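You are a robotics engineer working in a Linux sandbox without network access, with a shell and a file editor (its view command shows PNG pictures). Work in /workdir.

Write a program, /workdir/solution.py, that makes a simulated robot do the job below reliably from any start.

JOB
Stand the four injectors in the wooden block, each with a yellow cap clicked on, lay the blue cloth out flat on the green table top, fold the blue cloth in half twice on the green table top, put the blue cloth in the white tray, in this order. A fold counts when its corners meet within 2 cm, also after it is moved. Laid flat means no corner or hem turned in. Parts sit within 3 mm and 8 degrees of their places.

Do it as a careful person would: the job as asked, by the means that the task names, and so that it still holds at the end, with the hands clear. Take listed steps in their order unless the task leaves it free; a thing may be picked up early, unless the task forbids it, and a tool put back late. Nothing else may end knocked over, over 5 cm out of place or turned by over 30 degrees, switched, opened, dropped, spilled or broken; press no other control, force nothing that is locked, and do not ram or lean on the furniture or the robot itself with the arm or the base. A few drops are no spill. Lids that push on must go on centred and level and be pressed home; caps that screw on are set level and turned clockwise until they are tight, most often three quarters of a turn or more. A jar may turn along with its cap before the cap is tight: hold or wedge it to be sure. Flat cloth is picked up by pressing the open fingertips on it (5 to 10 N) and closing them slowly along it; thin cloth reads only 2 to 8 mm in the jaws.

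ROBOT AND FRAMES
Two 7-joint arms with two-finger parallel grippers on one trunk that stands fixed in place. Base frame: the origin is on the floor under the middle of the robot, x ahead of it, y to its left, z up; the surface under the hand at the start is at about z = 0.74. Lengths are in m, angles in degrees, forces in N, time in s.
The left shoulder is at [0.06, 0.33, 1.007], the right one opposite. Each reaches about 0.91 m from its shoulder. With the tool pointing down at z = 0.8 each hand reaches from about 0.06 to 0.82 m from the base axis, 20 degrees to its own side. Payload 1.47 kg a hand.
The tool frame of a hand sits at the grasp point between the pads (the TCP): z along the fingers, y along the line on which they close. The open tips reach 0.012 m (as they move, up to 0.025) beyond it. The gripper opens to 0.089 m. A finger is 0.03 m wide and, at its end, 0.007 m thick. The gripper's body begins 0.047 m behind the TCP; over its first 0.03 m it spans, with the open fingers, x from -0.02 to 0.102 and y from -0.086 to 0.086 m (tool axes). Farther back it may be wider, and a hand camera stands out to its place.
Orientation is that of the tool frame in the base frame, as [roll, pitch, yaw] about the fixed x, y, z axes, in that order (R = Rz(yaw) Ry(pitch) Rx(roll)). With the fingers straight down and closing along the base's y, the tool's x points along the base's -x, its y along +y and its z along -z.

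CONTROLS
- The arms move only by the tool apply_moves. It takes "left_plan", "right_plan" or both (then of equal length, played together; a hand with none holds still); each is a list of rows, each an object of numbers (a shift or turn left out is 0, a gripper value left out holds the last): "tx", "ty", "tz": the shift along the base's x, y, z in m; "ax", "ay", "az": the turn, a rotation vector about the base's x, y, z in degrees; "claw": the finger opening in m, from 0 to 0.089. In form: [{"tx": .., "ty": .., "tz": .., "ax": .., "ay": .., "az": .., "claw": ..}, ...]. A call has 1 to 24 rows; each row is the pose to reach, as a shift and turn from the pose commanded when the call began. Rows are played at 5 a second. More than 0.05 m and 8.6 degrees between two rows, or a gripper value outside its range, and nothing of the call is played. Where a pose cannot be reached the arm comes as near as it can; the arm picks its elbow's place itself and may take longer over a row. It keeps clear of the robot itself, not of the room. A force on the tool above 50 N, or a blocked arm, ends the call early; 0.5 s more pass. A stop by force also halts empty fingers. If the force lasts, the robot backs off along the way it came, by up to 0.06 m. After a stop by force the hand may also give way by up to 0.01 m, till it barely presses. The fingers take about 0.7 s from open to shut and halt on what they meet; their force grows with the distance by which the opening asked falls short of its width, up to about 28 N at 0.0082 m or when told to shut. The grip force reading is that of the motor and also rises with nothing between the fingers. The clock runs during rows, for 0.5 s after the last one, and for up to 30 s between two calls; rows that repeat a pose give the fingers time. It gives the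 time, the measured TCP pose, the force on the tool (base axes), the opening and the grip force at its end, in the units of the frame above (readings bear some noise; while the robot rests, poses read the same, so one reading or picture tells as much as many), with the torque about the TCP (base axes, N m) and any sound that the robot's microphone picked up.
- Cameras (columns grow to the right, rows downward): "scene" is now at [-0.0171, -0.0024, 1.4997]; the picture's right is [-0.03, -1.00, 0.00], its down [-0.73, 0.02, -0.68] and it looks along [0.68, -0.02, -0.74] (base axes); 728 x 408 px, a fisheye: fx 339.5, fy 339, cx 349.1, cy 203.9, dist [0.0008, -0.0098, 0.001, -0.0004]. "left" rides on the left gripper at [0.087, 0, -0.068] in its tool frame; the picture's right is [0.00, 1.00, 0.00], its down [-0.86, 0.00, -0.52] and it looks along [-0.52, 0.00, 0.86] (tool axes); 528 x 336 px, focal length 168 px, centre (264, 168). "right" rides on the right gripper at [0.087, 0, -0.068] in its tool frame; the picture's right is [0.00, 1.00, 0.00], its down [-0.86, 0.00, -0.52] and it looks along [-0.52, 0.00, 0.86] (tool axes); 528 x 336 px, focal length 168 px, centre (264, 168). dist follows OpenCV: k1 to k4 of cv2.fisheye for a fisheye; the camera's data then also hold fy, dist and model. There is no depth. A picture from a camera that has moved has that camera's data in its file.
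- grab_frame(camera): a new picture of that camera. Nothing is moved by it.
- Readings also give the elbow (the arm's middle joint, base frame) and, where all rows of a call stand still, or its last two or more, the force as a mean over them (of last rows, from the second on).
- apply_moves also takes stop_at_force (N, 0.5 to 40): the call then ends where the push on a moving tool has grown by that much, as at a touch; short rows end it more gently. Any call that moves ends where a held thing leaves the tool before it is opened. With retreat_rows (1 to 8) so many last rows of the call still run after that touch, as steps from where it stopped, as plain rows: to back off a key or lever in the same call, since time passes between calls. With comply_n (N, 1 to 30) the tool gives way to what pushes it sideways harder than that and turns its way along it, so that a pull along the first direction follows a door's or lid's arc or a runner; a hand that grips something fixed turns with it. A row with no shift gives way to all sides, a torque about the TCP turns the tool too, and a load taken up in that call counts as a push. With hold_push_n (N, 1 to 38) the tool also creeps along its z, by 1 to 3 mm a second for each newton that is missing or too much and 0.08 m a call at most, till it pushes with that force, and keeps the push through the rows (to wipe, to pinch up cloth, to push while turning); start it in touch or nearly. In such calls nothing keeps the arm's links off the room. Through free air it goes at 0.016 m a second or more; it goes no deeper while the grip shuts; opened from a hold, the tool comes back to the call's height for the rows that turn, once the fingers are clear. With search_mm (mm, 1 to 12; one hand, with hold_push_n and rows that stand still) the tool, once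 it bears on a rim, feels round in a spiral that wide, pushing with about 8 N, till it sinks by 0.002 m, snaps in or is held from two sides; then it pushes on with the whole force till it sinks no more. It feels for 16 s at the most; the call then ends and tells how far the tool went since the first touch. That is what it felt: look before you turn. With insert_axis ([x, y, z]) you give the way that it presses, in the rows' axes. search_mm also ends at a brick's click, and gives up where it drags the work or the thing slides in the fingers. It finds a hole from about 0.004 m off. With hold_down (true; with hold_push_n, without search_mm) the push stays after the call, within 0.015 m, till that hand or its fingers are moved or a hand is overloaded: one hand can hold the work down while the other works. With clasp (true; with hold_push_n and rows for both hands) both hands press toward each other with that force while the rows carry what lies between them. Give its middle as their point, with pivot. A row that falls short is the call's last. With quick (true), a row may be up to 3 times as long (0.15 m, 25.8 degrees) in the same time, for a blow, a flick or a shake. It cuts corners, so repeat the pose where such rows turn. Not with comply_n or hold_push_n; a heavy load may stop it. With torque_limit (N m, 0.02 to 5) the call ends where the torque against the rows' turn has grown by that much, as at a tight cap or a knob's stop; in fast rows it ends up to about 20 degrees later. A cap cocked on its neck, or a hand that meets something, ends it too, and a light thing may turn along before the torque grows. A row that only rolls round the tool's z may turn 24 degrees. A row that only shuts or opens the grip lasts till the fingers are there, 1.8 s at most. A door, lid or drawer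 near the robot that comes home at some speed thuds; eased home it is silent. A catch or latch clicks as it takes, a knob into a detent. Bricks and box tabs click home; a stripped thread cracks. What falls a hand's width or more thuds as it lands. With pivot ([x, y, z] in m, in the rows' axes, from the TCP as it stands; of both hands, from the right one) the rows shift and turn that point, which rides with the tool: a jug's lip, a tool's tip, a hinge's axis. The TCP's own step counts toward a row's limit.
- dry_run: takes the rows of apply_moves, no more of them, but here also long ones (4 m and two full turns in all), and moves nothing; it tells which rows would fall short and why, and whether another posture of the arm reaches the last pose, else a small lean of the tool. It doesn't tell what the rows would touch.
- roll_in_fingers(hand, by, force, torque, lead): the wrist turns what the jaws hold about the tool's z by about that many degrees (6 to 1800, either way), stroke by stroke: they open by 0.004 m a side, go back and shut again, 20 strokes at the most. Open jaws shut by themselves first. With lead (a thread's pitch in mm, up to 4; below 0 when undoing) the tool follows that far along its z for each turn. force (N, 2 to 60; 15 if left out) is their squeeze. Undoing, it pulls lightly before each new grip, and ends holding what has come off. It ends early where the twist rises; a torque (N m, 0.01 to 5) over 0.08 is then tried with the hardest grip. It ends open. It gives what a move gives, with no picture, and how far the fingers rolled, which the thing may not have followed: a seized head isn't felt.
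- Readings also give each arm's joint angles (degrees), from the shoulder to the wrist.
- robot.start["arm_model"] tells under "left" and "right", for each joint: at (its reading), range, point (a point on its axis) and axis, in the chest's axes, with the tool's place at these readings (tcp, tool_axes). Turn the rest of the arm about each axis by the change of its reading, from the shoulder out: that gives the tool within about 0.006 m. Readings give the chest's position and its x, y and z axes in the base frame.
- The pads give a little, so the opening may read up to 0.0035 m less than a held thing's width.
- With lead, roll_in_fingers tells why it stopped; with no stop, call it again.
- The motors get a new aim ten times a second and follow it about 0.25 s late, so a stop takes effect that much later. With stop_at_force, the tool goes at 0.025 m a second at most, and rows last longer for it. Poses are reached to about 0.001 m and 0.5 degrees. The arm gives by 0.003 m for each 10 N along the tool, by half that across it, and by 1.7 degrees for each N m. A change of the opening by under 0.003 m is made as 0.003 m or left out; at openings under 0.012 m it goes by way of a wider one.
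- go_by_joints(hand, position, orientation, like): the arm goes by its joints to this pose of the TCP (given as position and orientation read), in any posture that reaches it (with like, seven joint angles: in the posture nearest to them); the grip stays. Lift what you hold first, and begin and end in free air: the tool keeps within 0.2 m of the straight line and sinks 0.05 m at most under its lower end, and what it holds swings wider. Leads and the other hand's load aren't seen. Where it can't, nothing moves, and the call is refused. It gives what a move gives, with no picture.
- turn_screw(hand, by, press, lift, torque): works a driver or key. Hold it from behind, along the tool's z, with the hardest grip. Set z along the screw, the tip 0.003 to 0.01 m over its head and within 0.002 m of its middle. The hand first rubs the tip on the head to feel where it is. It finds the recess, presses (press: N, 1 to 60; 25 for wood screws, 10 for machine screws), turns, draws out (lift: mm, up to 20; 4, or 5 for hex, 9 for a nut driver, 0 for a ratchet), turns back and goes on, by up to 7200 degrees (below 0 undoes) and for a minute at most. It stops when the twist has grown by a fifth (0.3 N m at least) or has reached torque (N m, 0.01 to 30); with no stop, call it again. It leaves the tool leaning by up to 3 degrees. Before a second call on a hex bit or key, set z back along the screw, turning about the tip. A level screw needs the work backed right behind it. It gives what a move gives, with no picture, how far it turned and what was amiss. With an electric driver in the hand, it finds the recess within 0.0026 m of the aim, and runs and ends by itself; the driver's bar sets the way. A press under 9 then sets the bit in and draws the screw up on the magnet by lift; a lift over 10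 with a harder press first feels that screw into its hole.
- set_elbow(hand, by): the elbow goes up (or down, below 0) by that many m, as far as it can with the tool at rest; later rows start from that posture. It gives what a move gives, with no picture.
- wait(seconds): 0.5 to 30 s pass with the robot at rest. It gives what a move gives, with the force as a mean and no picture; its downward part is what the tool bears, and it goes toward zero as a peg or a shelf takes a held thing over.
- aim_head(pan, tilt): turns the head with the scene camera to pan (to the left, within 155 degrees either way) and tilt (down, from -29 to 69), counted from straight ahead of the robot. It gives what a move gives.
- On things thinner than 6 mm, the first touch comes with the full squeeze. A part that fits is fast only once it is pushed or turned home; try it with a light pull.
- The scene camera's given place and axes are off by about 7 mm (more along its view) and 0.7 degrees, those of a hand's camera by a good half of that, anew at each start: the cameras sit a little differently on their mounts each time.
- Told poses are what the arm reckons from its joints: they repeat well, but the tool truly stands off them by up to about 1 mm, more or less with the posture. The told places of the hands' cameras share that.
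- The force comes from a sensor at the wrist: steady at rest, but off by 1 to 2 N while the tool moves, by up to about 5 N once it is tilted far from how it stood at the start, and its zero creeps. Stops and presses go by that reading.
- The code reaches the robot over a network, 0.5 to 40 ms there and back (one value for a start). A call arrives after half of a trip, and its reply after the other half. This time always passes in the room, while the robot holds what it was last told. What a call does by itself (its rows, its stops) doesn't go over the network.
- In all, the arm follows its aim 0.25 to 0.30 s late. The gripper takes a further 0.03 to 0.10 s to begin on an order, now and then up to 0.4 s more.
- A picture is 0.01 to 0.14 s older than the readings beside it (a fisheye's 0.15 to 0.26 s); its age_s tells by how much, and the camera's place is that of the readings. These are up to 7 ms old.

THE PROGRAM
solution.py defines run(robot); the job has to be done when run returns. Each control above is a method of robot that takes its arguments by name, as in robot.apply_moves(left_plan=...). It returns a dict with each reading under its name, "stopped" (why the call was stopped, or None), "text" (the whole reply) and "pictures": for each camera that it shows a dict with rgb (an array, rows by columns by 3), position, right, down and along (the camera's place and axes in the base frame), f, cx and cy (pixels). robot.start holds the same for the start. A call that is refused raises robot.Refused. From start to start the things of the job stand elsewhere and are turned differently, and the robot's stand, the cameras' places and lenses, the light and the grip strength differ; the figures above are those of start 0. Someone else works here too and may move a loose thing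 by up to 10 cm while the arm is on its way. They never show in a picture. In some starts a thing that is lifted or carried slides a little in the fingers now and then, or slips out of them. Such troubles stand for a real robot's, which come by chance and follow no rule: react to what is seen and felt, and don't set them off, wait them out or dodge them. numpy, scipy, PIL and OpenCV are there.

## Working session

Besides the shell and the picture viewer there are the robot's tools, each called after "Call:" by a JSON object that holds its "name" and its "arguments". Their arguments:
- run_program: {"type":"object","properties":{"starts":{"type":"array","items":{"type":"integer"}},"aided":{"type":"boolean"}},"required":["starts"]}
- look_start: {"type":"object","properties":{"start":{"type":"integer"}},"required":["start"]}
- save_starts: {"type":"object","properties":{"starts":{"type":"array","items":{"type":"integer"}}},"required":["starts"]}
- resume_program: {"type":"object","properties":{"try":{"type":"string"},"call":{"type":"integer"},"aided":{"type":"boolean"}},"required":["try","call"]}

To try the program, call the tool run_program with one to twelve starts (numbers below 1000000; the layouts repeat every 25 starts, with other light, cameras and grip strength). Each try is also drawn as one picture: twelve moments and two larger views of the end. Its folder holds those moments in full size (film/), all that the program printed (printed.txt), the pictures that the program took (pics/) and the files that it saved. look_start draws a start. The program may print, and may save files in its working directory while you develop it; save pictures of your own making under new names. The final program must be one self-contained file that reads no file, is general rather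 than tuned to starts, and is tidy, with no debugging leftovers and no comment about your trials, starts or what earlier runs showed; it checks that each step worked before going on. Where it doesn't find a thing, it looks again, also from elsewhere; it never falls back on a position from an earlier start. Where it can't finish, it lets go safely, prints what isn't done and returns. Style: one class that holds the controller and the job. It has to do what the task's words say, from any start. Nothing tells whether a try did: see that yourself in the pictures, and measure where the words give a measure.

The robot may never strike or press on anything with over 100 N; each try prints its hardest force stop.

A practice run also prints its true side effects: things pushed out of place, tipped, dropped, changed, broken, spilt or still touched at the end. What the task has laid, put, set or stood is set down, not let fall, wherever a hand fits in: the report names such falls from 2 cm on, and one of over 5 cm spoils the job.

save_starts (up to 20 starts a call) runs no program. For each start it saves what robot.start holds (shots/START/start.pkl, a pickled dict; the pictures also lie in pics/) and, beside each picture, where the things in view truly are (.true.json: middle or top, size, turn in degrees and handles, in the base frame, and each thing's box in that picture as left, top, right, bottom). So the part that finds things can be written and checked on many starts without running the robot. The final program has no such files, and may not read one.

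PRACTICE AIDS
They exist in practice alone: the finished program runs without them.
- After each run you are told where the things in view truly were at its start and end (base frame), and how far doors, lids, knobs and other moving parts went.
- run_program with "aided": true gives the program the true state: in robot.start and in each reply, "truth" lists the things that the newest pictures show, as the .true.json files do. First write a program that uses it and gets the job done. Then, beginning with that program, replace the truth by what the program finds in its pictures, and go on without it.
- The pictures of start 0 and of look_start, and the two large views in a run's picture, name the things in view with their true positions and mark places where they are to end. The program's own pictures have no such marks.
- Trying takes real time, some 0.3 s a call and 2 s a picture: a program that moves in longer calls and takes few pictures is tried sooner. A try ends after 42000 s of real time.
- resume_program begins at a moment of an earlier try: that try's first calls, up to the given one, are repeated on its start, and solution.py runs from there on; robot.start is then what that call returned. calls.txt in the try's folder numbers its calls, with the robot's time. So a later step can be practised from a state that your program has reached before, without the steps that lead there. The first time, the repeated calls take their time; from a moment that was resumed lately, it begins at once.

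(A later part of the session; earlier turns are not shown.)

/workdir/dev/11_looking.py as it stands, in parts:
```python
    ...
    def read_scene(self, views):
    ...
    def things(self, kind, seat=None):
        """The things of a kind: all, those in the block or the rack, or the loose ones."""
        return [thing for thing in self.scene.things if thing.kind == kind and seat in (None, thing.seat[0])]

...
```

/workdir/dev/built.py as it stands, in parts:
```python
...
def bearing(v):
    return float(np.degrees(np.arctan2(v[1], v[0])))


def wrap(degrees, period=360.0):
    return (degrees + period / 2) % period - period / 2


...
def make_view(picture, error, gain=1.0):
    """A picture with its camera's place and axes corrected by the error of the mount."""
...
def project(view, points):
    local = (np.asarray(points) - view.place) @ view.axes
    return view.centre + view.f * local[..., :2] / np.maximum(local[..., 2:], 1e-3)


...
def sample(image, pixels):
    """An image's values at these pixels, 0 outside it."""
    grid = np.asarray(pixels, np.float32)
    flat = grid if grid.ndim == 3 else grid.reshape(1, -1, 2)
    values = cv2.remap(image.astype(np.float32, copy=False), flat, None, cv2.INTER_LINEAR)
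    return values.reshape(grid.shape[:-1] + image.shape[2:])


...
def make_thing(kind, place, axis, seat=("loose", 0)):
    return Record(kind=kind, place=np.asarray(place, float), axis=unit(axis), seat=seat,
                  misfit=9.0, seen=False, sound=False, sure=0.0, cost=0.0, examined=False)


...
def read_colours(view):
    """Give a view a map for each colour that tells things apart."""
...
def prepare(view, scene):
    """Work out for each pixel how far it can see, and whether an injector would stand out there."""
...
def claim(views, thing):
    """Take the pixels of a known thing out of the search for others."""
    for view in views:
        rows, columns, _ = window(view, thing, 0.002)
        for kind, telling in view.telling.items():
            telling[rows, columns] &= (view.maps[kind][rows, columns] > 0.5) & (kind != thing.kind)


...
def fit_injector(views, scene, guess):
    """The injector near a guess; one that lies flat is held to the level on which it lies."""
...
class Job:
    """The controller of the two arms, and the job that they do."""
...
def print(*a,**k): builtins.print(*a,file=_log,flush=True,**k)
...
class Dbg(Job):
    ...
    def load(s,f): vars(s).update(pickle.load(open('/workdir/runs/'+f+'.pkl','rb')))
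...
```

```bash
cd /workdir && cat dev/e13.py dev/ecommon.py | head -60; ./lg2.sh 029 | cut -c1-170
```

```text
def run(robot):
    j=Dbg(robot); j.limit=1000
    try:
        j.set_up(); print({k:(b.top.round(3),round(b.yaw,1)) for k,b in j.scene.boxes.items()},j.scene.heaps and j.scene.heaps[0].top)
        j.stand_injectors(); print('DONE',j.n,j.state['clock'])
    except Exception:
        import traceback; print(traceback.format_exc())
== 029_start53
#74 S6 blk(-8,0)-0 ir2 i(96,107,32)^ i(48,-136,0)-25 i(-77,26,12)-94 c(-152,-28,-4)-176 c(-125,-74,7)^ c(-146,110,-4)-41 c(-120,32,7)^ n7
 refit cap [0.0015 -0.0018 0.] [-0.7279 0.6857 0.] mis 0.20 sure 0.00 True
 refit cap [0.0003 -0.0001 0.] [0.7362 -0.6767 -0.] mis 0.17 sure 0.01 True
 refit inj [-0.0023 -0.0017 0.003] [0.0387 -0.2198 0.9748] mis 0.18 sure 0.00 True
 #93 TAKE i(94,105,35) c0.7 (86,8,3) -> (0,20,0) (-8,69,52) (19,0,39)
 hover [0.0003 -0.0063 0.] mis 0.41 False
 sink 0.0039 [-0.6 -0.2 -1.2] 0.0251
#122 S6 blk(-8,0)-0 ib0ir2 n6
 refit cap [0.0015 -0.0014 0.] [-0.7396 0.673 0.] mis 0.21 sure 0.00 True
 refit cap [0.0003 -0.0001 0.] [0.742 -0.6703 -0.] mis 0.18 sure 0.00 True
 #134 TAKE i(90,-23,50) c0.2 (-15,10,0) -> (-45,10,0) (-7,23,52) (19,0,39)
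 sink 0.0001 [-0.4 -0.1 -1.7] 0.0245
#160 S6 blk(-8,0)-0 ib0ib1 n6
 refit cap [0.0004 -0.0002 0.] [0.7291 -0.6844 -0.] mis 0.19 sure 0.00 True
 slide basket [-0.0002 0.04 0.] 0.0052 [0.4435 0.407 0.799]
#198 S6 blk(-8,0)-0 ib0ib1 n6
 refit cap [0.0006 -0.0006 0.] [0.7419 -0.6705 -0.] mis 0.20 sure 0.01 True
 #210 TAKE c(-144,108,-4) c2.1 (138,-30,0) -> (57,-30,0) (15,-195,-3) (0,-10,29)
#243 S6 blk(-8,0)-0 ib0ib1 c(15,-193,-4)-118 n6
 slide basket [-0.0001 -0.0405 -0.] 0.02 [0.4236 0.4474 0.799]
#269 S6 blk(-8,0)-0 ib0ib1 n6
 refit inj [-0.0014 -0.0002 0.] [0.9122 -0.4097 0.] mis 0.50 sure 0.00 False
#295 S6 blk(-8,0)-0 ib0ib1 i(100,-193,0)-40 n6
 #302 TAKE i(99,-192,0) c2.5 (-41,30,0) -> (60,-60,0) (-8,-23,52) (19,0,39)
 hover [-0.0116 0.0118 0.] mis 0.24 True
 sink 0.0264 [-1.2 0.4 -1.2] 0.0223
 sink -0.0001 [-1.8 0.7 -0.3] 0.022
#336 S6 blk(-8,1)-0 ib0ib1ib2 n5
 #342 TAKE i(-77,26,12) c2.0 (-95,0,0) -> (52,0,0) (60,-285,0) (19,0,39)
#374 S6 blk(-8,2)-0 ib0ib1ib2 i(58,-281,0)51 n5
 #380 TAKE i(59,-280,0) c1.9 (-129,-30,0) -> (-30,60,0) (-8,-67,52) (19,0,39)
 sink 0.0301 [-1.1 0.1 1.] 0.022
 sink 0.0026 [-1.4 -0.2 0.7] 0.022
#411 S6 blk(-11,3)-2 ib0ib1ib2ib3 n4
 refit cap [0.0019 0.0002 0.] [0.9999 0.0148 0.] mis 0.32 sure 0.00 True
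 refit cap [-0.0015 -0.0003 0.] [-1. 0.0072 -0.] mis 0.20 sure 0.05 True
 #422 TAKE c(-151,-28,-4) c2.9 (2,10,15) -> (52,10,0) (30,-255,-3) (0,10,29)
#452 S6 blk(-10,3)-2 ib0ib1ib2ib3 c(30,-251,-4)-118 n4
 #457 TAKE c(-125,-75,7) c1.0 (-30,20,0) -> (0,20,0) (-8,72,94) (0,10,29)
 cap touch [0. -0.0005 0.0092]
 cap search [-0.0035 -0.0004 0.0005] [-0.1 -0.4 1.6]
 #473 TEXT heard: snap
 press [0.0002 0.0001 -0.0012] heard: snap
 #474 SHORT left [0.4209 0.3473 0.9353] [0.4185 0.3473 0.9251] [-6.9 -18.7 4.1 143. 1.2 55.6 -95.4]
#492 S6 blk(-10,3)-2 ib0cb0ib1ib2ib3 n3
 refit cap [0.0003 -0.0003 0.] [0.5006 0.8657 0.] mis 0.23 sure 0.00 True
 #503 TAKE c(15,-194,-4) c2.4 (-121,-40,0) -> (-31,30,0) (45,-195,0) (0,-5,29)
#532 S6 blk(-10,3)-2 ib0cb0ib1ib2ib3 c(45,-196,-5)^ n3
 refit cap [0.0005 -0.0006 -0.0015] [0. 0. 1.] mis 0.14 sure 0.12 True
 #535 TAKE c(-119,31,7) c1.7 (-60,20,0) -> (0,20,0) (-10,26,94) (0,10,29)
 cap touch [0.0006 -0. 0.0088]
 cap search [-0.0047 0.0006 -0.0001] [2.1 -1.7 7.1]
 #548 SHORT left [0.4279 0.3018 0.9089] [0.4251 0.3029 0.9042] [-3.4 0.5 6.8 125.2 1.4 74. 5.8]
 #552 TEXT heard: snap
 press [0.0003 0.0001 -0.0011] heard: snap
 #553 SHORT left [0.4211 0.3015 0.9358] [0.416 0.3017 0.9159] [4.9 -18.4 -0.2 144.5 -0.3 53.6 -86.6]
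#571 S6 blk(-10,2)-2 ib0cb0ib1cb1ib2ib3 n2
 #574 TAKE c(44,-197,-5) c0.4 (-30,10,0) -> (-15,10,0) (-11,-21,94) (0,0,29)
 cap touch [0.0008 0.0001 0.0087]
 cap search [-0.0016 0.0008 0.0006] [0. -2.9 9.6]
 #587 SHORT left [0.4287 0.2528 0.9102] [0.4269 0.2555 0.9056] [23.3 -6.1 -11.2 132.5 -2.1 63.6 -2.]
 #590 TEXT heard: snap
 press [0.0005 0.0004 -0.0012] heard: snap
 #591 SHORT left [0.4212 0.2552 0.9356] [0.419 0.2557 0.9264] [28.3 -17.6 -15.9 141.2 -5.5 56.1 -75.4]
#610 S6 blk(-10,3)-2 ib0cb0ib1cb1ib2cb2ib3 n1
 refit cap [-0.0004 -0.0006 0.] [0.5921 0.8059 0.] mis 0.19 sure 0.00 True
 refit cap [-0.0002 0.0001 0.] [-0.5832 -0.8123 -0.] mis 0.14 sure 0.06 True
 #619 TAKE c(30,-251,-4) c1.9 (53,-60,0) -> (-38,10,0) (30,-255,-2) (0,-10,29)
#647 S6 blk(-10,2)-2 ib0cb0ib1cb1ib2cb2ib3 c(35,-256,-4)-95!tilt0 n1
 refit cap [-0.0004 -0.0011 -0.0015] [0. 0. 1.] mis 0.14 sure 0.27 True
 #650 TAKE c(35,-258,-5) c0.4 (-45,10,0) -> (-15,10,0) (-12,-66,94) (0,0,29)
 cap touch [0.0003 -0.0001 0.0012]
 #665 TEXT heard: snap
 press [0.0005 -0.0004 -0.0013] heard: snap
 #666 SHORT left [0.4223 0.2079 0.9353] [0.4197 0.2091 0.9248] [18.3 -14.3 0.4 139.2 -0.2 55.2 -72.9]
#684 S6 blk(-10,3)-2 ib0cb0ib1cb1ib2cb2ib3cb3 n0
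DONE 684 1388.2
== 029_start54
Traceback (most recent call last):
 File "solution.py", line 1553, in run
 j.set_up(); print({k:(b.top.round(3),round(b.yaw,1)) for k,b in j.scene.boxes.items()},j.scene.heaps and j.scene.heaps[0].top)
 ~~~~~~~~^^
 File "solution.py", line 1001, in set_up
 self.calibrate("right", bare)
 ~~~~~~~~~~~~~~^^^^^^^^^^^^^^^
 File "solution.py", line 973, in calibrate
 self.travel(hand, (middle + eye - axes @ CAMERA_AT, axes), OPEN)
 ~~~~~~~~~~~^^^^^^^^^^^^^^^^^^^^^^^^^^^^^^^^^^^^^^^^^^^^^^^^^^^^^
 File "solution.py", line 923, in travel
 self.swing(hand, at(goal[0], high[2]), goal[1])
 ~~~~~~~~~~^^^^^^^^^^^^^^^^^^^^^^^^^^^^^^^^^^^^^
 File "solution.py", line 876, in swing
 raise Trouble(f"the {hand} hand cannot reach where it has to go")
<run_path>.Trouble: the right hand cannot reach where it has to go

== 029_start60
#74 S6 blk(-8,0)-0 ir2ir3 i(50,4,12)-111 i(-91,-115,0)-9 c(-127,25,7)^ c(-96,68,7)^ c(-100,109,-4)106 c(31,93,8)-91!tilt0 n6
 refit cap [0.0022 -0.0019 0.] [0.0036 1. 0.] mis 0.26 sure 0.00 True
 #90 TAKE i(90,-23,50) c0.2 (45,10,0) -> (15,10,0) (-8,69,52) (19,0,39)
 sink 0.0004 [0. -0.3 -1.4] 0.0244
#117 S6 blk(-8,0)-0 ib0ir3 n6
 refit cap [0.0022 -0.0013 0.] [0.0047 1. 0.] mis 0.31 sure 0.00 True
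 refit cap [0.0009 -0.0013 -0.0015] [0. 0. 1.] mis 0.09 sure 0.11 True
 #137 TAKE c(32,91,7) c1.0 (15,10,0) -> (-30,10,0) (15,-195,-5) (0,-5,29)
#168 S6 blk(-8,0)-0 ib0ir3 c(13,-195,-4)68!tilt0 n6
 refit cap [0.0018 -0.0019 0.] [-0.0037 1. 0.] mis 0.31 sure 0.00 True
 refit cap [0.0002 0.0032 0.] [0.0383 0.9993 0.] mis 0.28 sure 0.00 True
 #184 TAKE i(90,-69,50) c0.3 (-15,10,0) -> (-45,10,0) (-8,23,52) (19,0,39)
 sink -0.0004 [-0.5 0. -2.] 0.0244
#212 S6 blk(-8,0)-0 ib0ib1 n6
 refit cap [0.002 -0.0014 0.] [-0.064 0.998 0.] mis 0.28 sure 0.00 True
 refit cap [0.0014 -0.0008 0.] [0. 0. 1.] mis 0.15 sure 0.08 False
#252 S6 blk(-8,0)-0 ib0ib1 n6
 refit cap [0.0021 -0.0019 0.] [-0.0925 0.9957 0.] mis 0.32 sure 0.00 True
 refit cap [-0.0001 0.0031 0.] [0.048 0.9988 0.] mis 0.28 sure 0.00 True
 refit cap [0.001 -0.0004 0.] [0. 0. 1.] mis 0.13 sure 0.08 False
 #271 TAKE c(-96,69,7) c1.1 (30,20,0) -> (-15,20,0) (90,-180,-5) (0,10,29)
#305 S6 blk(-8,0)-0 ib0ib1 c(90,-181,-5)^ n6
 refit cap [0.0019 -0.0024 0.] [-0.0103 0.9999 0.] mis 0.27 sure 0.00 True
 slide block [-0.055 0.0001 -0.] 0.0093 [0.4239 0.3259 0.8102]
#349 S6 blk(-63,-1)-1 ib0ib1 n6
 #356 TAKE i(51,5,12) c3.8 (70,-30,0) -> (-116,-30,0) (165,-255,0) (33,0,32)
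 no hold 0.0 stopped in row 5 (left hand): the held thing left the tool
#385 S6 blk(-63,0)-1 ib0ib1 i(59,4,12)-117 n6
 refit cap [0.0013 -0.001 0.] [0.0159 0.9999 0.] mis 0.28 sure 0.00 True
 slide basket [-0. 0.04 0.] 0.0182 [0.4136 0.455 0.799]
#426 S6 blk(-63,-1)-1 ib0ib1 n6
 #443 TAKE c(-98,107,-4) c4.1 (-93,-10,0) -> (-120,-10,0) (75,-255,-3) (0,14,29)
#475 S6 blk(-63,0)-1 ib0ib1 c(74,-253,-4)-116 n6
 #481 TAKE i(57,3,12) c4.8 (-116,40,0) -> (-115,40,0) (180,-255,0) (33,0,32)
 hover [0.0091 0.0352 0.] mis 0.12 False
 no hold 0.0185 None
#508 S6 blk(-63,-1)-1 ib0ib1 n6
 refit inj [-0.0069 -0.0189 0.] [-0.5622 -0.827 0.] mis 0.58 sure 0.00 False
#532 S6 blk(-63,-1)-1 ib0ib1 i(32,-51,12)64!err5 n6
 #539 TAKE i(33,-49,12) c1.1 (66,10,0) -> (-115,10,0) (180,-255,0) (-20,0,33)
 no hold 0.0252 None
#568 S6 blk(-63,-1)-1 ib0ib1 n6
 #575 TAKE i(31,-45,12) c2.1 (67,-30,0) -> (-45,60,0) (-63,-24,52) (19,0,39)
 sink 0.0033 [0.9 0.2 -0.1] 0.0221
#605 S6 blk(-63,0)-1 ib0ib1ib2 n5
 slide block [0.0544 0.0006 -0.] 0.0093 [0.3688 0.3249 0.8102]
 slide basket [0.0001 -0.0401 -0.] 0.02 [0.4135 0.4951 0.799]
#638 S6 blk(-11,-2)-1 ib0ib1ib2 n5
 #645 TAKE i(-89,-116,0) c1.7 (-100,30,-4) -> (-42,15,-4) (0,-330,0) E (8,0,87)
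 hover [0.0024 0.0109 0.] mis 0.28 False
#668 S6 blk(-11,-1)-1 ib0ib1ib2 n5
 #676 TAKE i(-89,-116,0) c1.8 (81,-30,4) -> (-42,15,4) (0,-330,0) E (8,0,87)
#705 S6 blk(-11,-1)-1 ib0ib1ib2 i(-2,-331,0)-132 n5
 #711 TAKE i(-1,-331,0) c2.0 (48,-30,0) -> (-30,60,0) (-12,-70,52) (19,0,39)
 sink 0.0292 [-0.3 -0.2 -0.2] 0.0248
 sink 0.0158 [1. 0.1 -2.3] 0.0221
 sink 0.0155 [0. 0.1 -3.7] 0.0221
 sink 0.0131 [1. -1. -1.4] 0.0221
#760 S6 blk(-15,-3)1 ib0ib1ib2 i(3,-396,0)42 n5
 #766 TAKE i(3,-396,0) c1.9 (-137,-30,0) -> (-30,60,0) (-14,-72,52) (19,0,39)
 sink 0.0297 [-1.1 0.7 -0.4] 0.0248
 sink 0.0037 [-0.6 0.3 0.6] 0.0244
#802 S6 blk(-14,-4)1 ib0ib1ib2ib3 n4
 refit cap [0.0016 -0.0013 -0.0015] [0. 0. 1.] mis 0.15 sure 0.30 True
 #806 TAKE c(14,-196,-5) c0.5 (-30,10,0) -> (15,10,0) (-16,65,94) (0,0,29)
 cap touch [0. 0.0001 0.0096]
 #818 TEXT heard: snap
 cap search [0.0006 -0.0007 -0.0013] [0.2 0.6 1.5]
 press [0.0003 -0.0004 -0.001] heard: snap
#843 S6 blk(-14,-4)1 ib0cb0ib1ib2ib3 n3
 #846 TAKE c(90,-183,-5) c0.4 (-15,10,0) -> (0,10,0) (-15,19,94) (0,0,29)
 cap touch [0.0006 -0.0002 0.0077]
 cap search [-0.0002 0.0004 -0.0006] [-0.9 -0.6 9.2]
 #864 TEXT heard: snap
 press [-0.0005 0.0005 0.0001] heard: snap
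 #865 SHORT left [0.4163 0.3456 0.9368] [0.4144 0.3457 0.9272] [-144.3 24.2 144.1 142.9 -16.4 58.2 -77.7]
#885 S6 blk(-14,-4)1 ib0cb0ib1cb1ib2ib3 n2
 refit cap [0.0022 0.0008 -0.0015] [0. 0. 1.] mis 0.18 sure 0.10 True
 #889 TAKE c(-125,25,7) c1.7 (60,20,0) -> (0,20,0) (-14,-27,94) (0,10,29)
 cap touch [0.0009 -0.0003 0.0005]
 #905 TEXT heard: snap
 press [0.0008 -0.0006 0.0001] heard: snap
 #906 SHORT left [0.4187 0.2982 0.9364] [0.4162 0.2989 0.9275] [-121.7 29.4 130.8 141.7 -25. 61.1 -63.1]
#927 S6 blk(-14,-3)1 ib0cb0ib1cb1ib2cb2ib3 n1
 refit cap [0.001 -0.0006 0.] [0.486 0.8739 0.] mis 0.15 sure 0.00 True
 refit cap [-0. 0.0003 0.] [-0.4757 -0.8796 -0.] mis 0.17 sure 0.10 True
 #936 TAKE c(74,-255,-4) c1.9 (62,-60,0) -> (-30,10,0) (75,-255,-2) (0,-10,29)
#967 S6 blk(-14,-3)1 ib0cb0ib1cb1ib2cb2ib3 n1
 #970 TAKE c(78,-258,-5) c2.2 (-30,10,0) -> (-120,-60,0) (75,-255,1) (0,-5,29)
Traceback (most recent call last):
 File "solution.py", line 1554, in run
 j.stand_injs(); print('DONE',j.n,j.state['clock'])
 ~~~~~~~~~~~~~~~~~^^
 File "solution.py", line 1480, in stand_injs
 self.survey()
 ~~~~~~~~~~~^^
 File "solution.py", line 1515, in survey
 Job.survey(s); sc=s.scene; b=sc.boxes['board'].top
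 ~~~~~~~~~~^^^
 File "solution.py", line 1041, in survey
 views.append(self.watch("left", board.top + board.turn @ at(eye, 0.24), targets, attitude(-90, -15)))
 ~~~~~~~~~~^^^^^^^^^^^^^^^^^^^^^^^^^^^^^^^^^^^^^^^^^^^^^^^^^^^^^^^^^^^^^^^^^^^^^^^^^^^^^
 File "solution.py", line 964, in watch
 self.travel(hand, best[1], OPEN)
 ~~~~~~~~~~~^^^^^^^^^^^^^^^^^^^^^
 File "solution.py", line 928, in travel
 self.raise_elbow(hand)
 ~~~~~~~~~~~~~~~~^^^^^^
 File "solution.py", line 883, in raise_elbow
 self.call("set_elbow", hand=hand, by=0.3)
 ~~~~~~~~~^^^^^^^^^^^^^^^^^^^^^^^^^^^^^^^^
 File "solution.py", line 1499, in call
 if s.n>s.limit: raise RuntimeError('call limit')
 ^^^^^^^^^^^^^^^^^^^^^^^^^^^^^^^^
RuntimeError: call limit

== 029_start62
#74 S6 blk(-11,1)-1 ir0 i(52,-61,33)158!err4 i(51,72,12)109 i(31,21,12)89 c(-121,-131,-5)v c(-84,-57,7)^ c(-99,112,-4)-19 c(-57,84,8)-139!tilt0 n7
 refit cap [0.0006 -0.0025 0.] [0.9995 0.0325 0.] mis 0.25 sure 0.00 True
 #98 TAKE i(90,69,50) c0.2 (15,10,0) -> (15,10,0) (-10,70,52) (19,0,39)
 sink 0.0001 [-0.5 -0.5 1.9] 0.0245
#126 S6 blk(-11,0)-2 ib0 n7
 refit cap [0.0007 -0.0009 0.] [0.9969 0.079 0.] mis 0.31 sure 0.00 True
 refit cap [0.0002 0. 0.] [-0.9994 -0.0358 -0.] mis 0.13 sure 0.00 True
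 #155 TAKE c(-84,-58,7) c1.0 (-30,20,0) -> (-30,20,0) (15,-195,-5) (0,10,29)
 hover [0.0148 -0.0018 0.] mis 0.03 False
#178 S6 blk(-11,0)-1 ib0 c(-61,2,7)^ n7
 refit cap [0.0008 -0.0018 0.] [0.9966 0.0828 0.] mis 0.30 sure 0.00 True
 #207 TAKE c(-61,2,7) c1.0 (0,10,0) -> (-30,10,0) (15,-195,-5) (0,10,29)
#236 S6 blk(-11,0)-1 ib0 c(15,-195,-5)^ n7
 refit cap [0.0008 -0.0015 0.] [0.9949 0.1013 0.] mis 0.28 sure 0.00 True
 refit cap [0.001 -0.002 0.0015] [-0.535 0.8448 0.] mis 0.57 sure 0.00 False
#286 S6 blk(-11,0)-1 ib0 n7
 refit cap [0.001 -0.0018 0.] [0.9986 0.0527 0.] mis 0.30 sure 0.00 True
 refit cap [-0.0002 -0.0003 -0.0015] [0. 0. 1.] mis 0.13 sure 0.17 False
 refit cap [-0.0004 0.0002 -0.0015] [0. 0. 1.] mis 0.07 sure 0.27 True
 #318 TAKE c(-58,84,7) c0.9 (0,10,0) -> (-30,10,0) (75,-255,-5) (0,10,29)
#348 S6 blk(-11,0)-2 ib0 c(75,-256,-5)^ n7
 refit cap [0.0012 -0.0021 0.] [0.9988 0.048 0.] mis 0.29 sure 0.00 True
 refit cap [0.0003 0.0001 0.] [-1. -0.0039 -0.] mis 0.12 sure 0.01 True
 slide block [-0.055 0.0016 -0.] 0.0098 [0.4213 0.3248 0.8102]
#402 S6 blk(-66,2)-2 ib0 i(57,-57,12)147 n7
 #416 TAKE i(56,-56,12) c2.1 (-32,0,15) -> (63,0,0) (180,-270,0) (19,0,39)
#449 S6 blk(-66,2)-2 ib0 i(188,-277,-2)-123 i(42,54,12)-107!err19 n7
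 refit inj [-0.0073 -0.0201 0.] [-0.213 -0.977 0.] mis 0.16 sure 0.00 True
 #456 TAKE i(35,34,12) c1.3 (78,0,0) -> (47,0,0) (0,-345,0) (19,0,39)
#489 S6 blk(-66,2)-2 ib0 i(-8,-355,1)48 n7
 refit cap [0.0017 -0.0013 0.0015] [0.0186 0.9998 0.] mis 0.35 sure 0.00 True
 slide basket [-0.0003 0.04 0.] 0.0173 [0.4204 0.4519 0.799]
#538 S6 blk(-66,1)-2 ib0 n7
 #546 TAKE i(53,69,12) c2.2 (-68,0,0) -> (50,0,0) (105,-390,0) (33,0,39)
#580 S6 blk(-66,2)-2 ib0 i(107,-392,0)-130 n7
 refit cap [0.0007 0.001 0.] [0.0643 0.9979 0.] mis 0.32 sure 0.00 True
 refit cap [-0.0001 0.0005 0.] [-0.0545 -0.9985 -0.] mis 0.22 sure 0.00 True
 #591 TAKE c(-99,108,-4) c3.1 (-93,0,-15) -> (66,0,0) (150,-225,-3) (0,12,29)
#627 S6 blk(-66,1)-2 ib0 c(145,-222,-4)169 n7
 slide block [0.054 -0.0016 -0.] 0.0195 [0.3674 0.3264 0.8102]
 slide basket [-0.0003 -0.0401 -0.] 0.02 [0.4207 0.492 0.799]
#662 S6 blk(-11,-6)-2 ib0 n7
 #669 TAKE i(187,-277,0) c2.5 (-118,30,0) -> (75,-60,0) (-10,17,52) (19,0,39)
 hover [0.007 0.0145 0.] mis 0.25 False
 sink -0.0003 [1.4 -0.5 3.] 0.0248
#702 S6 blk(-11,-6)-1 ib0ib1 n6
 #709 TAKE i(108,-391,0) c2.0 (50,-30,0) -> (-60,60,0) (-12,-29,52) (19,0,39)
 sink 0.0237 [0.4 -0.5 0.1] 0.0255
 sink -0.0012 [0. -1. 1.9] 0.0252
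#745 S6 blk(-12,-6)-2 ib0ib1ib2 n5
 #751 TAKE i(-6,-354,0) c1.9 (-132,-30,0) -> (-30,60,0) (-15,-75,52) (19,0,39)
 sink 0.0029 [-0.3 -0.8 1.2] 0.0252
#783 S6 blk(-12,-6)-2 ib0ib1ib2ib3 n4
 #787 TAKE c(-120,-133,-5) c2.9 (60,-50,0) -> (53,20,0) (15,-285,1) (0,-10,29)
#817 S6 blk(-12,-6)-2 ib0ib1ib2ib3 c(17,-271,-4)-123 n4
 #820 TAKE c(15,-195,-5) c0.5 (-30,10,0) -> (15,10,0) (-9,63,94) (0,0,29)
 cap touch [0.0008 0.0004 0.0087]
 cap search [-0.0031 -0.0013 0.0009] [2.7 -0.7 7.]
 #839 TEXT heard: snap
 press [0.001 -0.0004 -0.0004] heard: snap
 #840 SHORT left [0.4191 0.3865 0.9359] [0.4171 0.3867 0.9279] [-144.5 24.4 138.3 141.4 -18.7 58.9 -85.6]
#860 S6 blk(-12,-6)-2 ib0cb0ib1ib2ib3 n3
 refit cap [-0. 0.0003 0.] [0.4408 0.8976 0.] mis 0.23 sure 0.00 True
 refit cap [-0.0002 -0.0005 0.] [-0.4096 -0.9123 -0.] mis 0.14 sure 0.00 True
 refit cap [0.0003 0.0005 0.] [0.3956 0.9184 0.] mis 0.13 sure 0.03 True
 #872 TAKE c(145,-222,-4) c1.9 (-113,-50,0) -> (-53,20,0) (165,-225,0) (0,-10,29)
#905 S6 blk(-12,-6)-2 ib0cb0ib1ib2ib3 c(167,-227,-4)-176!tilt180 n3
 refit cap [-0.0005 0.0005 0.] [0.4585 0.8887 0.] mis 0.37 sure 0.00 True
 refit cap [-0.0004 -0.0009 -0.0015] [-0. -0. -1.] mis 0.20 sure 1.11 True
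 #912 TAKE c(166,-228,-5) c2.0 (-30,10,0) -> (67,-60,0) (165,-225,1) (0,-5,29)
#945 S6 blk(-12,-6)-2 ib0cb0ib1ib2ib3 c(161,-234,-4)163 n3
 refit cap [0. 0.0001 0.] [0.4223 0.9064 0.] mis 0.16 sure 0.00 True
 refit cap [0.0002 0.0003 0.] [-0.4071 -0.9134 -0.] mis 0.11 sure 0.01 True
 #955 TAKE c(161,-234,-4) c1.7 (66,-60,0) -> (-25,10,0) (165,-240,-2) (0,-10,29)
#987 S6 blk(-12,-6)-2 ib0cb0ib1ib2ib3 c(171,-243,-4)179!err6!tilt161 n3
 refit cap [-0.0003 0.0005 0.] [-0.5481 0.8364 0.] mis 0.34 sure 0.00 True
 refit cap [-0.0007 0.0001 0.] [0.6096 -0.7927 -0.] mis 0.19 sure 0.05 True
 refit cap [0.0002 -0.0003 0.] [-0.5832 0.8123 0.] mis 0.17 sure 0.04 True
 #997 TAKE c(170,-243,-4) c2.6 (-54,-50,0) -> (-55,20,0) (165,-240,0) (0,-10,29)
Traceback (most recent call last):
 File "solution.py", line 1554, in run
 j.stand_injs(); print('DONE',j.n,j.state['clock'])
 ~~~~~~~~~~~~~~~~~^^
 File "solution.py", line 1483, in stand_injs
 idle = 0 if self.next_step() else idle + 1
 ~~~~~~~~~~~~~~^^
 File "solution.py", line 1469, in next_step
 if len(self.things("inj", "block")) == 4 and (any(map(self.put_on, caps)) or any(map(self.make_room, caps))):
 ~~~^^^^^^^^^^^^^^^^^^^^^^^^
 File "solution.py", line 1380, in put_on
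 return self.move_out(cap)
 ~~~~~~~~~~~~~^^^^^
 File "solution.py", line 1316, in move_out
 if self.take(plan):
 ~~~~~~~~~^^^^^^
 File "solution.py", line 1539, in take
 return Job.take(s,p)
 ~~~~~~~~^^^^^
 File "solution.py", line 1165, in take
 if self.creep(place, 6) > 0.003:
 ~~~~~~~~~~^^^^^^^^^^
 File "solution.py", line 1135, in creep
 self.move("left", goal, step=step, stop_at_force=force)
 ~~~~~~~~~^^^^^^^^^^^^^^^^^^^^^^^^^^^^^^^^^^^^^^^^^^^^^^
 File "solution.py", line 863, in move
 return self.follow({hand: [goal]}, claws=None if claw is None else {hand: claw}, **options)
 ~~~~~~~~~~~^^^^^^^^^^^^^^^^^^^^^^^^^^^^^^^^^^^^^^^^^^^^^^^^^^^^^^^^^^^^^^^^^^^^^^^^^
 File "solution.py", line 1509, in follow
 ok=Job.follow(s,paths,**k)
 File "solution.py", line 857, in follow
 if self.call("apply_moves", **plans, **options)["stopped"]:
 ~~~~~~~~~^^^^^^^^^^^^^^^^^^^^^^^^^^^^^^^^^^^
 File "solution.py", line 1499, in call
 if s.n>s.limit: raise RuntimeError('call limit')
 ^^^^^^^^^^^^^^^^^^^^^^^^^^^^^^^^
RuntimeError: call limit

== 029_start64
#80 S8 blk(-10,1)-0 ir0 i(62,0,12)121 i(55,62,12)-26!err8 i(-80,115,0)0 c(-129,28,7)^ c(-95,-23,7)^ c(-84,45,7)^ c(109,-23,7)^ n7
 refit inj [0.0026 -0.0026 0.0083] [0.8373 -0.4757 0.2696] mis 0.11 sure 0.00 True
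 #103 TAKE i(90,69,50) c0.2 (0,0,0) -> (0,0,0) (-10,70,52) (19,0,39)
 sink 0.0113 [-0.7 -0.2 -0.6] 0.022
#137 S8 blk(-10,0)-0 ib0 i(62,56,12)149 c(-77,75,7)^ n7
 #156 TAKE c(-95,-23,7) c0.7 (-15,10,0) -> (-30,10,0) (15,-195,-5) (0,0,29)
#191 S8 blk(-10,0)-0 ib0 i(56,61,12)-27!err7 c(16,-196,-5)^ n7
 refit inj [0.0017 -0.0023 0.0091] [0.8397 -0.4693 0.2732] mis 0.10 sure 0.00 True
 #216 TAKE c(-78,75,7) c0.7 (15,20,0) -> (0,20,0) (75,-255,-5) (0,10,29)
#253 S8 blk(-10,0)-0 ib0 c(76,-254,-5)^ n7
 refit inj [0.0047 -0.0037 0.0077] [0.8427 -0.4757 0.2523] mis 0.10 sure 0.00 True
 slide block [-0.055 0.0004 -0.] 0.0195 [0.4696 0.2756 0.8105]
#307 S8 blk(-65,1)-1 ib0 i(61,58,12)-29 n7
 refit inj [-0.0005 -0.0009 0.0075] [0.8461 -0.4955 0.1967] mis 0.11 sure 0.00 True
 #320 TAKE i(60,57,20) c1.8 (-30,-1,0) -> (48,10,0) (15,-330,0) (-20,0,26)
 no hold 0.0231 None
#354 S8 blk(-65,1)-1 ib0 n7
 refit inj [-0.0006 -0.0012 0.0074] [0.8532 -0.4883 0.1832] mis 0.11 sure 0.00 True
 #373 TAKE i(61,58,20) c3.0 (150,1,0) -> (48,-10,0) (0,-330,0) (-29,0,33)
 no hold 0.0231 None
#408 S8 blk(-65,1)-1 ib0 n7
 #427 TAKE i(64,56,12) c3.7 (-29,0,-15) -> (48,0,0) (15,-330,0) (33,0,39)
 #435 TEXT heard: thud
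 #436 TEXT heard: thud, thud, thud, thud
#474 S11 blk(-84,24)-1 i(1,-324,0)-129 i(-102,140,0)0 i(-158,-110,0)88 c(69,-33,8)-67!tilt0 c(57,-232,-5)^ c(-4,-172,-5)^ n6
 #481 TAKE i(-102,140,0) c2.1 (-89,0,-4) -> (-41,15,-4) (-75,-240,0) E (8,-10,87)
#529 S11 blk(-84,24)-1 ib0 i(257,-530,0)48 n6
 refit cap [0.0019 0.0016 0.0015] [-0.6822 0.7311 0.] mis 0.35 sure 0.00 False
#570 S11 blk(-84,24)-1 ib0 n6
 refit cap [0.0013 0.0005 0.] [0. 0. 1.] mis 0.31 sure 0.00 False
 refit cap [0.001 0. 0.] [0. 0. 1.] mis 0.30 sure 0.00 False
 #582 TAKE i(2,-321,0) c2.0 (51,-30,0) -> (-60,60,0) (-84,47,52) (19,0,39)
 sink -0.0082 [0.5 1.4 -1.1] 0.0244
#627 S11 blk(-84,24)-1 ib0ib1 i(266,-543,0)108 n5
 refit cap [0.001 0.0002 0.] [0. 0. 1.] mis 0.21 sure 0.00 True
 refit inj [-0.0015 0.006 0.] [-0.3879 0.9217 0.] mis 0.52 sure 0.00 False
#675 S11 blk(-84,24)-1 ib0ib1 i(281,-518,0)-154 n5
 refit cap [0.001 0.0002 0.] [0. 0. 1.] mis 0.18 sure 0.00 True
 refit inj [-0.0239 -0.0113 0.] [-0.1002 -0.995 0.] mis 0.04 sure 0.00 True
 #688 TAKE i(-157,-110,0) c1.2 (-92,0,0) -> (48,0,0) (-15,-300,0) (12,0,39)
#734 S11 blk(-84,24)-1 ib0ib1 i(-15,-299,0)-131 i(-48,-267,0)50 n5
 refit cap [0.0006 0. 0.] [0. 0. 1.] mis 0.19 sure 0.00 True
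 #743 TAKE i(-16,-299,0) c1.9 (48,-30,0) -> (-45,60,0) (-84,1,52) (19,0,39)
 sink -0.0066 [0.2 1.3 -1.2] 0.0252
#788 S11 blk(-84,24)-1 ib0ib1 i(-59,-42,12)-32 n5
 refit cap [0.0011 0.0002 0.] [0. 0. 1.] mis 0.13 sure 0.00 True
 #803 TAKE i(-48,-268,0) c1.9 (-129,-30,0) -> (-45,60,0) (-84,1,52) (19,0,39)
 sink -0.0049 [0.8 1.4 -1.7] 0.0224
#850 S11 blk(-84,24)-1 ib0ib1 i(264,-543,0)106 i(41,86,12)-46 n5
 refit cap [0.0007 0.0002 0.] [0. 0. 1.] mis 0.28 sure 0.00 False
 refit cap [0.0006 0.0002 0.] [0. 0. 1.] mis 0.34 sure 0.00 False
 refit inj [-0.0011 0.0055 0.] [-0.3476 0.9376 0.] mis 0.52 sure 0.00 False
 refit inj [-0.0011 0.0055 0.] [-0.349 0.9371 0.] mis 0.51 sure 0.00 False
 #876 TAKE i(40,86,12) c1.4 (-46,10,0) -> (48,10,0) (-15,-300,0) (12,0,39)
#923 S11 blk(-84,24)-1 ib0ib1 i(-20,-295,0)49 i(-98,-144,0)-15 n5
 refit cap [0.0012 0.0011 0.] [0. 0. 1.] mis 0.32 sure 0.00 False
 refit cap [0.0013 -0.0002 0.0015] [0.9169 0.3991 0.] mis 0.32 sure 0.00 False
 #935 TAKE i(-20,-296,0) c1.9 (-132,-30,0) -> (-45,60,0) (-84,1,52) (19,0,39)
 sink -0.0058 [0.7 1.4 -1.4] 0.022
#982 S11 blk(-84,24)-1 ib0ib1 i(-69,-39,12)-36 i(267,-543,0)109 n5
 refit cap [0.0005 0.0003 0.] [0. 0. 1.] mis 0.31 sure 0.00 False
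 refit cap [0.0005 0.0004 0.] [0. 0. 1.] mis 0.32 sure 0.00 False
 refit inj [-0.0013 0.0052 0.] [-0.4205 0.9073 0.] mis 0.53 sure 0.00 False
Traceback (most recent call last):
 File "solution.py", line 1554, in run
 j.stand_injs(); print('DONE',j.n,j.state['clock'])
 ~~~~~~~~~~~~~~~~~^^
 File "solution.py", line 1483, in stand_injs
 idle = 0 if self.next_step() else idle + 1
 ~~~~~~~~~~~~~~^^
 File "solution.py", line 1461, in next_step
 if any(map(self.insert, lying)) or any(map(self.move_out, lying)) or any(map(self.make_room, lying)):
 ~~~^^^^^^^^^^^^^^^^^^^^^^^^^^^
 File "solution.py", line 1312, in move_out
 if self.examine(thing):
 ~~~~~~~~~~~~^^^^^^^
 File "solution.py", line 1273, in examine
 return self.look_closer(thing, [UP * 0.14 + along * 0.07, UP * 0.14 - along * 0.07])
 ~~~~~~~~~~~~~~~~^^^^^^^^^^^^^^^^^^^^^^^^^^^^^^^^^^^^^^^^^^^^^^^^^^^^^^^^^^^^^
 File "solution.py", line 1073, in look_closer
 views = [self.watch("left", thing.place + eye, thing.place + lattice((-0.035, 0.035), (-0.035, 0.035), [0])) for eye in eyes]
 ~~~~~~~~~~^^^^^^^^^^^^^^^^^^^^^^^^^^^^^^^^^^^^^^^^^^^^^^^^^^^^^^^^^^^^^^^^^^^^^^^^^^^^^^^^^^^^^^^^^
 File "solution.py", line 964, in watch
 self.travel(hand, best[1], OPEN)
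 ~~~~~~~~~~~^^^^^^^^^^^^^^^^^^^^^
 File "solution.py", line 926, in travel
 arrived = self.follow({hand: way + ([] if tight[1] else [goal])}, step=0.018 if held else 0.04,
 File "solution.py", line 1509, in follow
 ok=Job.follow(s,paths,**k)
 File "solution.py", line 857, in follow
 if self.call("apply_moves", **plans, **options)["stopped"]:
 ~~~~~~~~~^^^^^^^^^^^^^^^^^^^^^^^^^^^^^^^^^^^
 File "solution.py", line 1499, in call
 if s.n>s.limit: raise RuntimeError('call limit')
 ^^^^^^^^^^^^^^^^^^^^^^^^^^^^^^^^
RuntimeError: call limit
```

```bash
cd /workdir && ls runs/029_start64 runs/029_start64/film | tr '\n' ' '; sed -n '425,440p' runs/029_start64/calls.txt | tr '\n' ';'; cat dev/fake.py; python3 - <<'EOF'
calls=[l.split() for l in open('/workdir/runs/029_start64/calls.txt')]
import glob
al=sorted(int(f.split('/')[-1].split('_')[0]) for f in glob.glob('/workdir/runs/029_start64/pics/*.png'))[3:]
g=[int(c[0]) for c in calls if c[-1]=='grab_frame']
print([(a,b) for a,b in zip(g,al) if 400<a<460])
EOF
```

```text
runs/029_start64: calls.txt film.png log.txt printed.txt solution.py st137.pkl st191.pkl st253.pkl st307.pkl st354.pkl st408.pkl st474.pkl st529.pkl st570.pkl st627.pkl st675.pkl st734.pkl st788.pkl st80.pkl st850.pkl st923.pkl st982.pkl survey474.pkl survey529.pkl survey570.pkl 425 806.6 s apply_moves;426 807.6 s wait;427 807.6 s grab_frame;428 812.9 s apply_moves;429 814.7 s apply_moves;430 815.7 s wait;431 815.8 s grab_frame;432 818.7 s apply_moves;433 819.7 s apply_moves;434 821.9 s apply_moves;435 824.7 s apply_moves;436 830.0 s apply_moves;437 834.4 s apply_moves;438 835.9 s apply_moves;439 836.8 s apply_moves;440 838.4 s apply_moves;# kinematic stand-in: exec after off.py
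VERB=0
class Refused(Exception): pass
class Fake:
    Refused=Refused
    def __init__(s):
        s.start=R.start; s.j=Job(R); s.q={h:s.j.joints(h) for h in HANDS}; s.p={h:s.j.pose(h) for h in HANDS}; s.w={h:OPEN for h in HANDS}; s.t=0; s.n=0; s.scene=None; s.tag=''; s.rep={}
        for h in HANDS: s.q[h]=s.j.posture(h,*s.p[h])
    def note(s,k,v,big=True):
        d=s.rep.setdefault(s.tag,{}); d[k]=(max if big else min)(d.get(k,v),v)
    def reply(s,stopped=None,**k):
        s.n+=1; o=dict(text='',stopped=stopped,clock=s.t,**k)
        for h in HANDS:
            o.update({h+'_position':s.p[h][0],h+'_orientation':Rotation.from_matrix(s.p[h][1]).as_euler('xyz',degrees=True),h+'_joint angles':s.q[h],h+'_gripper_width':max(s.w[h],0.005),h+'_force':np.zeros(3)})
        return o
    def check(s):
        B={h:placed(gripper_points(round(s.w[h],3)),[s.p[h]])[0] for h in HANDS}
        if np.linalg.norm(s.p['left'][0]-s.p['right'][0])<0.45:
            from scipy.spatial import cKDTree
            g=cKDTree(B['left']).query(B['right'])[0].min(); s.note('gap',g,False)
            if g<0.012 and VERB: print('   gap',s.tag,g,[(s.p[h][0],A(s.p[h][1])) for h in HANDS])
        for h in HANDS:
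            q=s.q[h]; s.note('J4'+h[0],q[3]); s.note('J6'+h[0],q[5],False); s.note('J7'+h[0],abs(q[6])); s.note('J5'+h[0],abs(q[4]))
            if s.scene is not None and s.scene.boxes:
                sc=Record(**vars(s.scene)); t=sc.boxes['tray']; sc.boxes={k:b for k,b in sc.boxes.items() if k!='tray'}; sc.boxes.update({i:make_box(t.top+heading(t.yaw+90*i)*0.116,t.yaw+90*i,(0.004,0.235,0.022)) for i in range(4)}); room=obstacles(sc); room.floor=0.7; s.note('clr',clearance(room,B[h][None])[0],False)
    def apply_moves(s,left_plan=None,right_plan=None,**k):
        P={h:p for h,p in zip(HANDS,(left_plan,right_plan)) if p}; p0=dict(s.p); last={h:np.zeros(6) for h in P}
        for rows in zip(*P.values()):
            for h,r in zip(P,rows):
                v=np.array([r.get(x,0) for x in ('tx','ty','tz','ax','ay','az')],float)
                if np.linalg.norm((v-last[h])[:3])>0.05 or np.degrees((Rotation.from_rotvec(v[3:],degrees=True)*Rotation.from_rotvec(last[h][3:],degrees=True).inv()).magnitude())>8.6: raise Refused('step')
                last[h]=v; pose=(p0[h][0]+v[:3],spin(np.radians(v[3:]))@p0[h][1]); s.w[h]=r.get('claw',s.w[h])
                q=s.j.posture(h,*pose,s.q[h])
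                if q is None: print('   UNREACH',s.tag,h,pose[0],A(pose[1])); return s.reply('reach')
                s.q[h],s.p[h]=q,pose
            s.t+=0.2; s.note('t',s.t); s.check()
        s.t+=0.5; return s.reply()
    def go_by_joints(s,hand,position,like,orientation):
        print('   swing',s.tag,hand,np.round(position,2)); s.q[hand]=np.array(like); s.p[hand]=(np.array(position),Rotation.from_euler('xyz',orientation,degrees=True).as_matrix()); s.t+=3; return s.reply()
    def wait(s,seconds): s.t+=seconds; return s.reply()
    def set_elbow(s,**k): return s.reply()
    def grab_frame(s,camera):
        p,a=s.p[camera]; c=a@CAMERA_AXES
        return s.reply(pictures={camera:dict(rgb=np.zeros((336,528,3),np.uint8),position=p+a@CAMERA_AT,right=c[:,0],down=c[:,1],along=c[:,2],f=168,cx=264,cy=168)})
    def report(s):
        t=0
        for k,d in s.rep.items():
            bad=[ '%s=%.3g'%(n,v) for n,v in d.items() if (n[:2]=='J4' and v>160) or (n[:2]=='J6' and v<22) or (n[:2]=='J7' and v>170) or (n[:2]=='J5' and v>120) or (n=='gap' and v<0.035) or (n=='clr' and v<0.008)]
            print('  ',k,'%.0fs'%(d.get('t',t)-t),*bad); t=d.get('t',t)
def shape(j,poly):
    """a cloth record from a polygon given relative to the spot"""
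    poly=np.array(poly,float)+j.spot[:2]; P=lambda p:p
    v=Record(place=at(poly.mean(0),2.74),axes=np.array([[0,-1,0],[-1,0,0],[0,0,-1.]]).T,f=1000.,centre=np.array([500.,500]),free=np.ones((1000,1000),np.float32))
    m=np.zeros((1000,1000),np.float32); cv2.fillPoly(m,[project(v,np.c_[poly,np.full(len(poly),0.743)]).round().astype(np.int32)],1); v.maps={'cloth':m}
    c=find_cloth([v],j.scene); c.views=[v]; return c
def fakejob(bx,by,tray=(0.28,-0.06)):
    j=synth(bx,by,[],tray=tray); f=Fake(); j.robot=f; j.state=f.reply(); f.scene=j.scene
    j.scene.things=[make_thing('injector',h+UP*0.005,UP,('block',i)) for i,h in enumerate(holes_of(j.scene.boxes['block']))]
    j.spot=np.array([bx+0.012,by-0.36,0.74]); j.queue=[]
    def see(*a,**k):
        c=shape(j,j.queue.pop(0)); globals()['_fc']=c
        old=globals()['find_cloth']; globals()['find_cloth']=lambda *a:c
        try: return Job.see_cloth(j,*a,**k)
        finally: globals()['find_cloth']=old
    j.see_cloth=see; j.n=0
    return j,f
[]ls: cannot access 'runs/029_start64/film': No such file or directory
```

```bash
cd /workdir && ls runs/*/survey*.pkl | wc -l; ls runs/*/survey*.pkl | cut -d/ -f2 | uniq -c | tr '\n' ' '; df -h . | tail -1; nproc; for d in runs/02[5-9]*; do echo -n "$d:$(ls $d/pics 2>/dev/null | wc -l) "; done; ls dev/*.py | grep -v '/e[0-9]\|/[01]' | tr '\n' ' '; python3 - <<'EOF'
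import pickle,glob
d=pickle.load(open('/workdir/runs/029_start64/survey474.pkl','rb'))
print([t for t in d['truth'] if 'inj' in t['name']][:3],[t for t in d['truth'] if 'cap' in t['name']][:1])
EOF
```

```text
27
      1 026_start25       1 026_start27       1 026_start28       1 026_start29       1 026_start31       1 026_start32       1 026_start33       1 026_start34       1 026_start35       1 026_start36       1 026_start37       1 026_start39       3 027_start27       3 028_start60       3 028_start62       3 028_start64       3 029_start64 /dev/vda        252G  4.7G   77G   6% /
2
runs/025_start2:0 runs/026_start25:0 runs/026_start27:0 runs/026_start28:0 runs/026_start29:0 runs/026_start31:0 runs/026_start32:0 runs/026_start33:0 runs/026_start34:0 runs/026_start35:0 runs/026_start36:0 runs/026_start37:0 runs/026_start39:0 runs/027_start26:0 runs/027_start27:0 runs/027_start28:0 runs/027_start29:0 runs/027_start37:0 runs/027_start39:0 runs/028_start52:0 runs/028_start53:0 runs/028_start54:0 runs/028_start60:0 runs/028_start62:0 runs/028_start64:0 runs/029_start53:0 runs/029_start54:0 runs/029_start60:0 runs/029_start62:0 runs/029_start64:0 dev/base0.py dev/build.py dev/built.py dev/caps.py dev/dbg.py dev/ecommon.py dev/ed.py dev/fake.py dev/mont.py dev/off.py dev/r6.py dev/r7.py dev/show.py dev/t1.py dev/t2.py dev/t3.py dev/t4.py dev/tcommon.py [{'name': 'tested injector', 'centre': [0.415, 0.345, 0.804], 'size': [0.025, 0.025, 0.09], 'yaw': -90.0, 'tilt': 0, 'foot_top_z': [0.759, 0.849]}, {'name': 'tested injector', 'centre': [0.397, 0.388, 0.752], 'size': [0.025, 0.025, 0.09], 'yaw': -90.0, 'tilt': 90, 'foot_top_z': [0.735, 0.77]}, {'name': 'tested injector', 'centre': [0.539, 0.275, 0.764], 'size': [0.025, 0.025, 0.09], 'yaw': 30.0, 'tilt': 90, 'foot_top_z': [0.749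, 0.78]}] [{'name': 'yellow dust cap', 'centre': [0.496, 0.079, 0.747], 'size': [0.017, 0.017, 0.014], 'yaw': -106.0, 'tilt': 0, 'foot_top_z': [0.74, 0.754]}]
```

```bash
cd /workdir && cat > /tmp/t.py <<'EOF'
exec(open('/workdir/dev/off.py').read())
def polarity(views,t):
    v=[]
    for view in views:
        pts=t.place+np.outer([0.007,0.014,0.021,-0.009,-0.016,-0.023],t.axis); px=project(view,pts)
        ok=(sample(view.free,px)>0.9)&(sample(view.depth,px)>np.linalg.norm(pts-view.place,axis=1)-0.005)
        L=np.log(sample(cv2.blur(view.light,(5,5)),px)+10); v.append(np.where(ok,L,np.nan))
    v=np.array(v); return np.nanmean(v[:,:3]),np.nanmean(v[:,3:])
import warnings; warnings.simplefilter('ignore')
for f in sorted(glob.glob('/workdir/runs/026*/survey*.pkl')):
    d=pickle.load(open(f,'rb')); j=Job(R); sc=j.scene; sc.boxes=d['boxes']; sc.edges=d['edges']; sc.area=d['area']
    views=[read_colours(make_view(p,d['mount'],d['gain'])) for p in d['pics']]; j.read_scene(views); print(f[14:26],len(views),len(sc.things),'%.2f'%sc.boxes['block'].match,end=' ')
    for t in j.things('injector','loose'):
        x=min([x for x in d['truth'] if 'tested inj' in x['name']],key=lambda x:np.linalg.norm(t.place-x['centre']))
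        for v in views: prepare(v,sc)
        for o in sc.things:
            if o is not t: claim(views,o)
        g=fit_injector(views,sc,make_thing('injector',t.place,-t.axis))
        print('| e%.0f t%d d%.0f m%.2f/%.2f p%.1f %.1f'%(1000*np.linalg.norm(t.place-x['centre']),x['tilt'],wrap(bearing(t.axis)-x['yaw']),t.misfit,g.misfit,*polarity(views,t)),end=' ')
    print()
EOF
time python3 /tmp/t.py
```

```text
026_start25/ 5 8 0.65 | e2 t94 d-178 m0.13/0.18 p5.3 4.5 | e2 t94 d179 m0.10/0.14 p5.3 4.4 
026_start27/ 5 8 0.66 | e4 t90 d90 m0.16/0.20 p5.5 4.7 | e1 t94 d-179 m0.09/0.13 p5.4 4.6 
026_start28/ 5 8 0.57 | e2 t12 d7 m0.09/0.11 p5.0 4.7 | e1 t90 d89 m0.12/0.20 p5.2 4.4 | e3 t94 d-180 m0.13/0.17 p5.2 4.5 
026_start29/ 5 8 0.51 | e1 t90 d-89 m0.09/0.14 p5.3 4.5 | e2 t90 d90 m0.10/0.14 p5.2 4.5 
026_start31/ 5 8 0.61 | e3 t90 d91 m0.13/0.19 p5.5 4.6 | e2 t94 d-179 m0.18/0.20 p5.1 4.5 | e3 t94 d-178 m0.16/0.20 p5.2 4.3 
026_start32/ 5 8 0.61 | e1 t90 d-87 m0.12/0.12 p5.2 4.4 
026_start33/ 5 8 0.59 | e1 t94 d-180 m0.14/0.17 p5.1 4.4 
026_start34/ 5 8 0.62 | e9 t0 d3 m0.12/0.17 p4.8 4.7 
026_start35/ 5 8 0.58 | e2 t90 d-90 m0.13/0.19 p5.4 4.8 | e1 t90 d89 m0.10/0.15 p5.2 4.7 
026_start36/ 5 8 0.55 | e3 t90 d-89 m0.09/0.17 p4.8 4.4 
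026_start37/ 5 8 0.65 | e3 t53 d-149 m0.13/0.13 p4.7 4.0 | e1 t90 d-89 m0.09/0.14 p4.7 4.1 | e1 t90 d89 m0.06/0.17 p5.2 4.2 
026_start39/ 7 8 0.59 | e2 t90 d-89 m0.08/0.13 p4.8 4.4 | e3 t90 d93 m0.09/0.09 p5.2 4.3 | e2 t93 d91 m0.14/0.19 p5.2 4.7 
real	0m44.046s
user	0m42.963s
sys	0m0.435s
```

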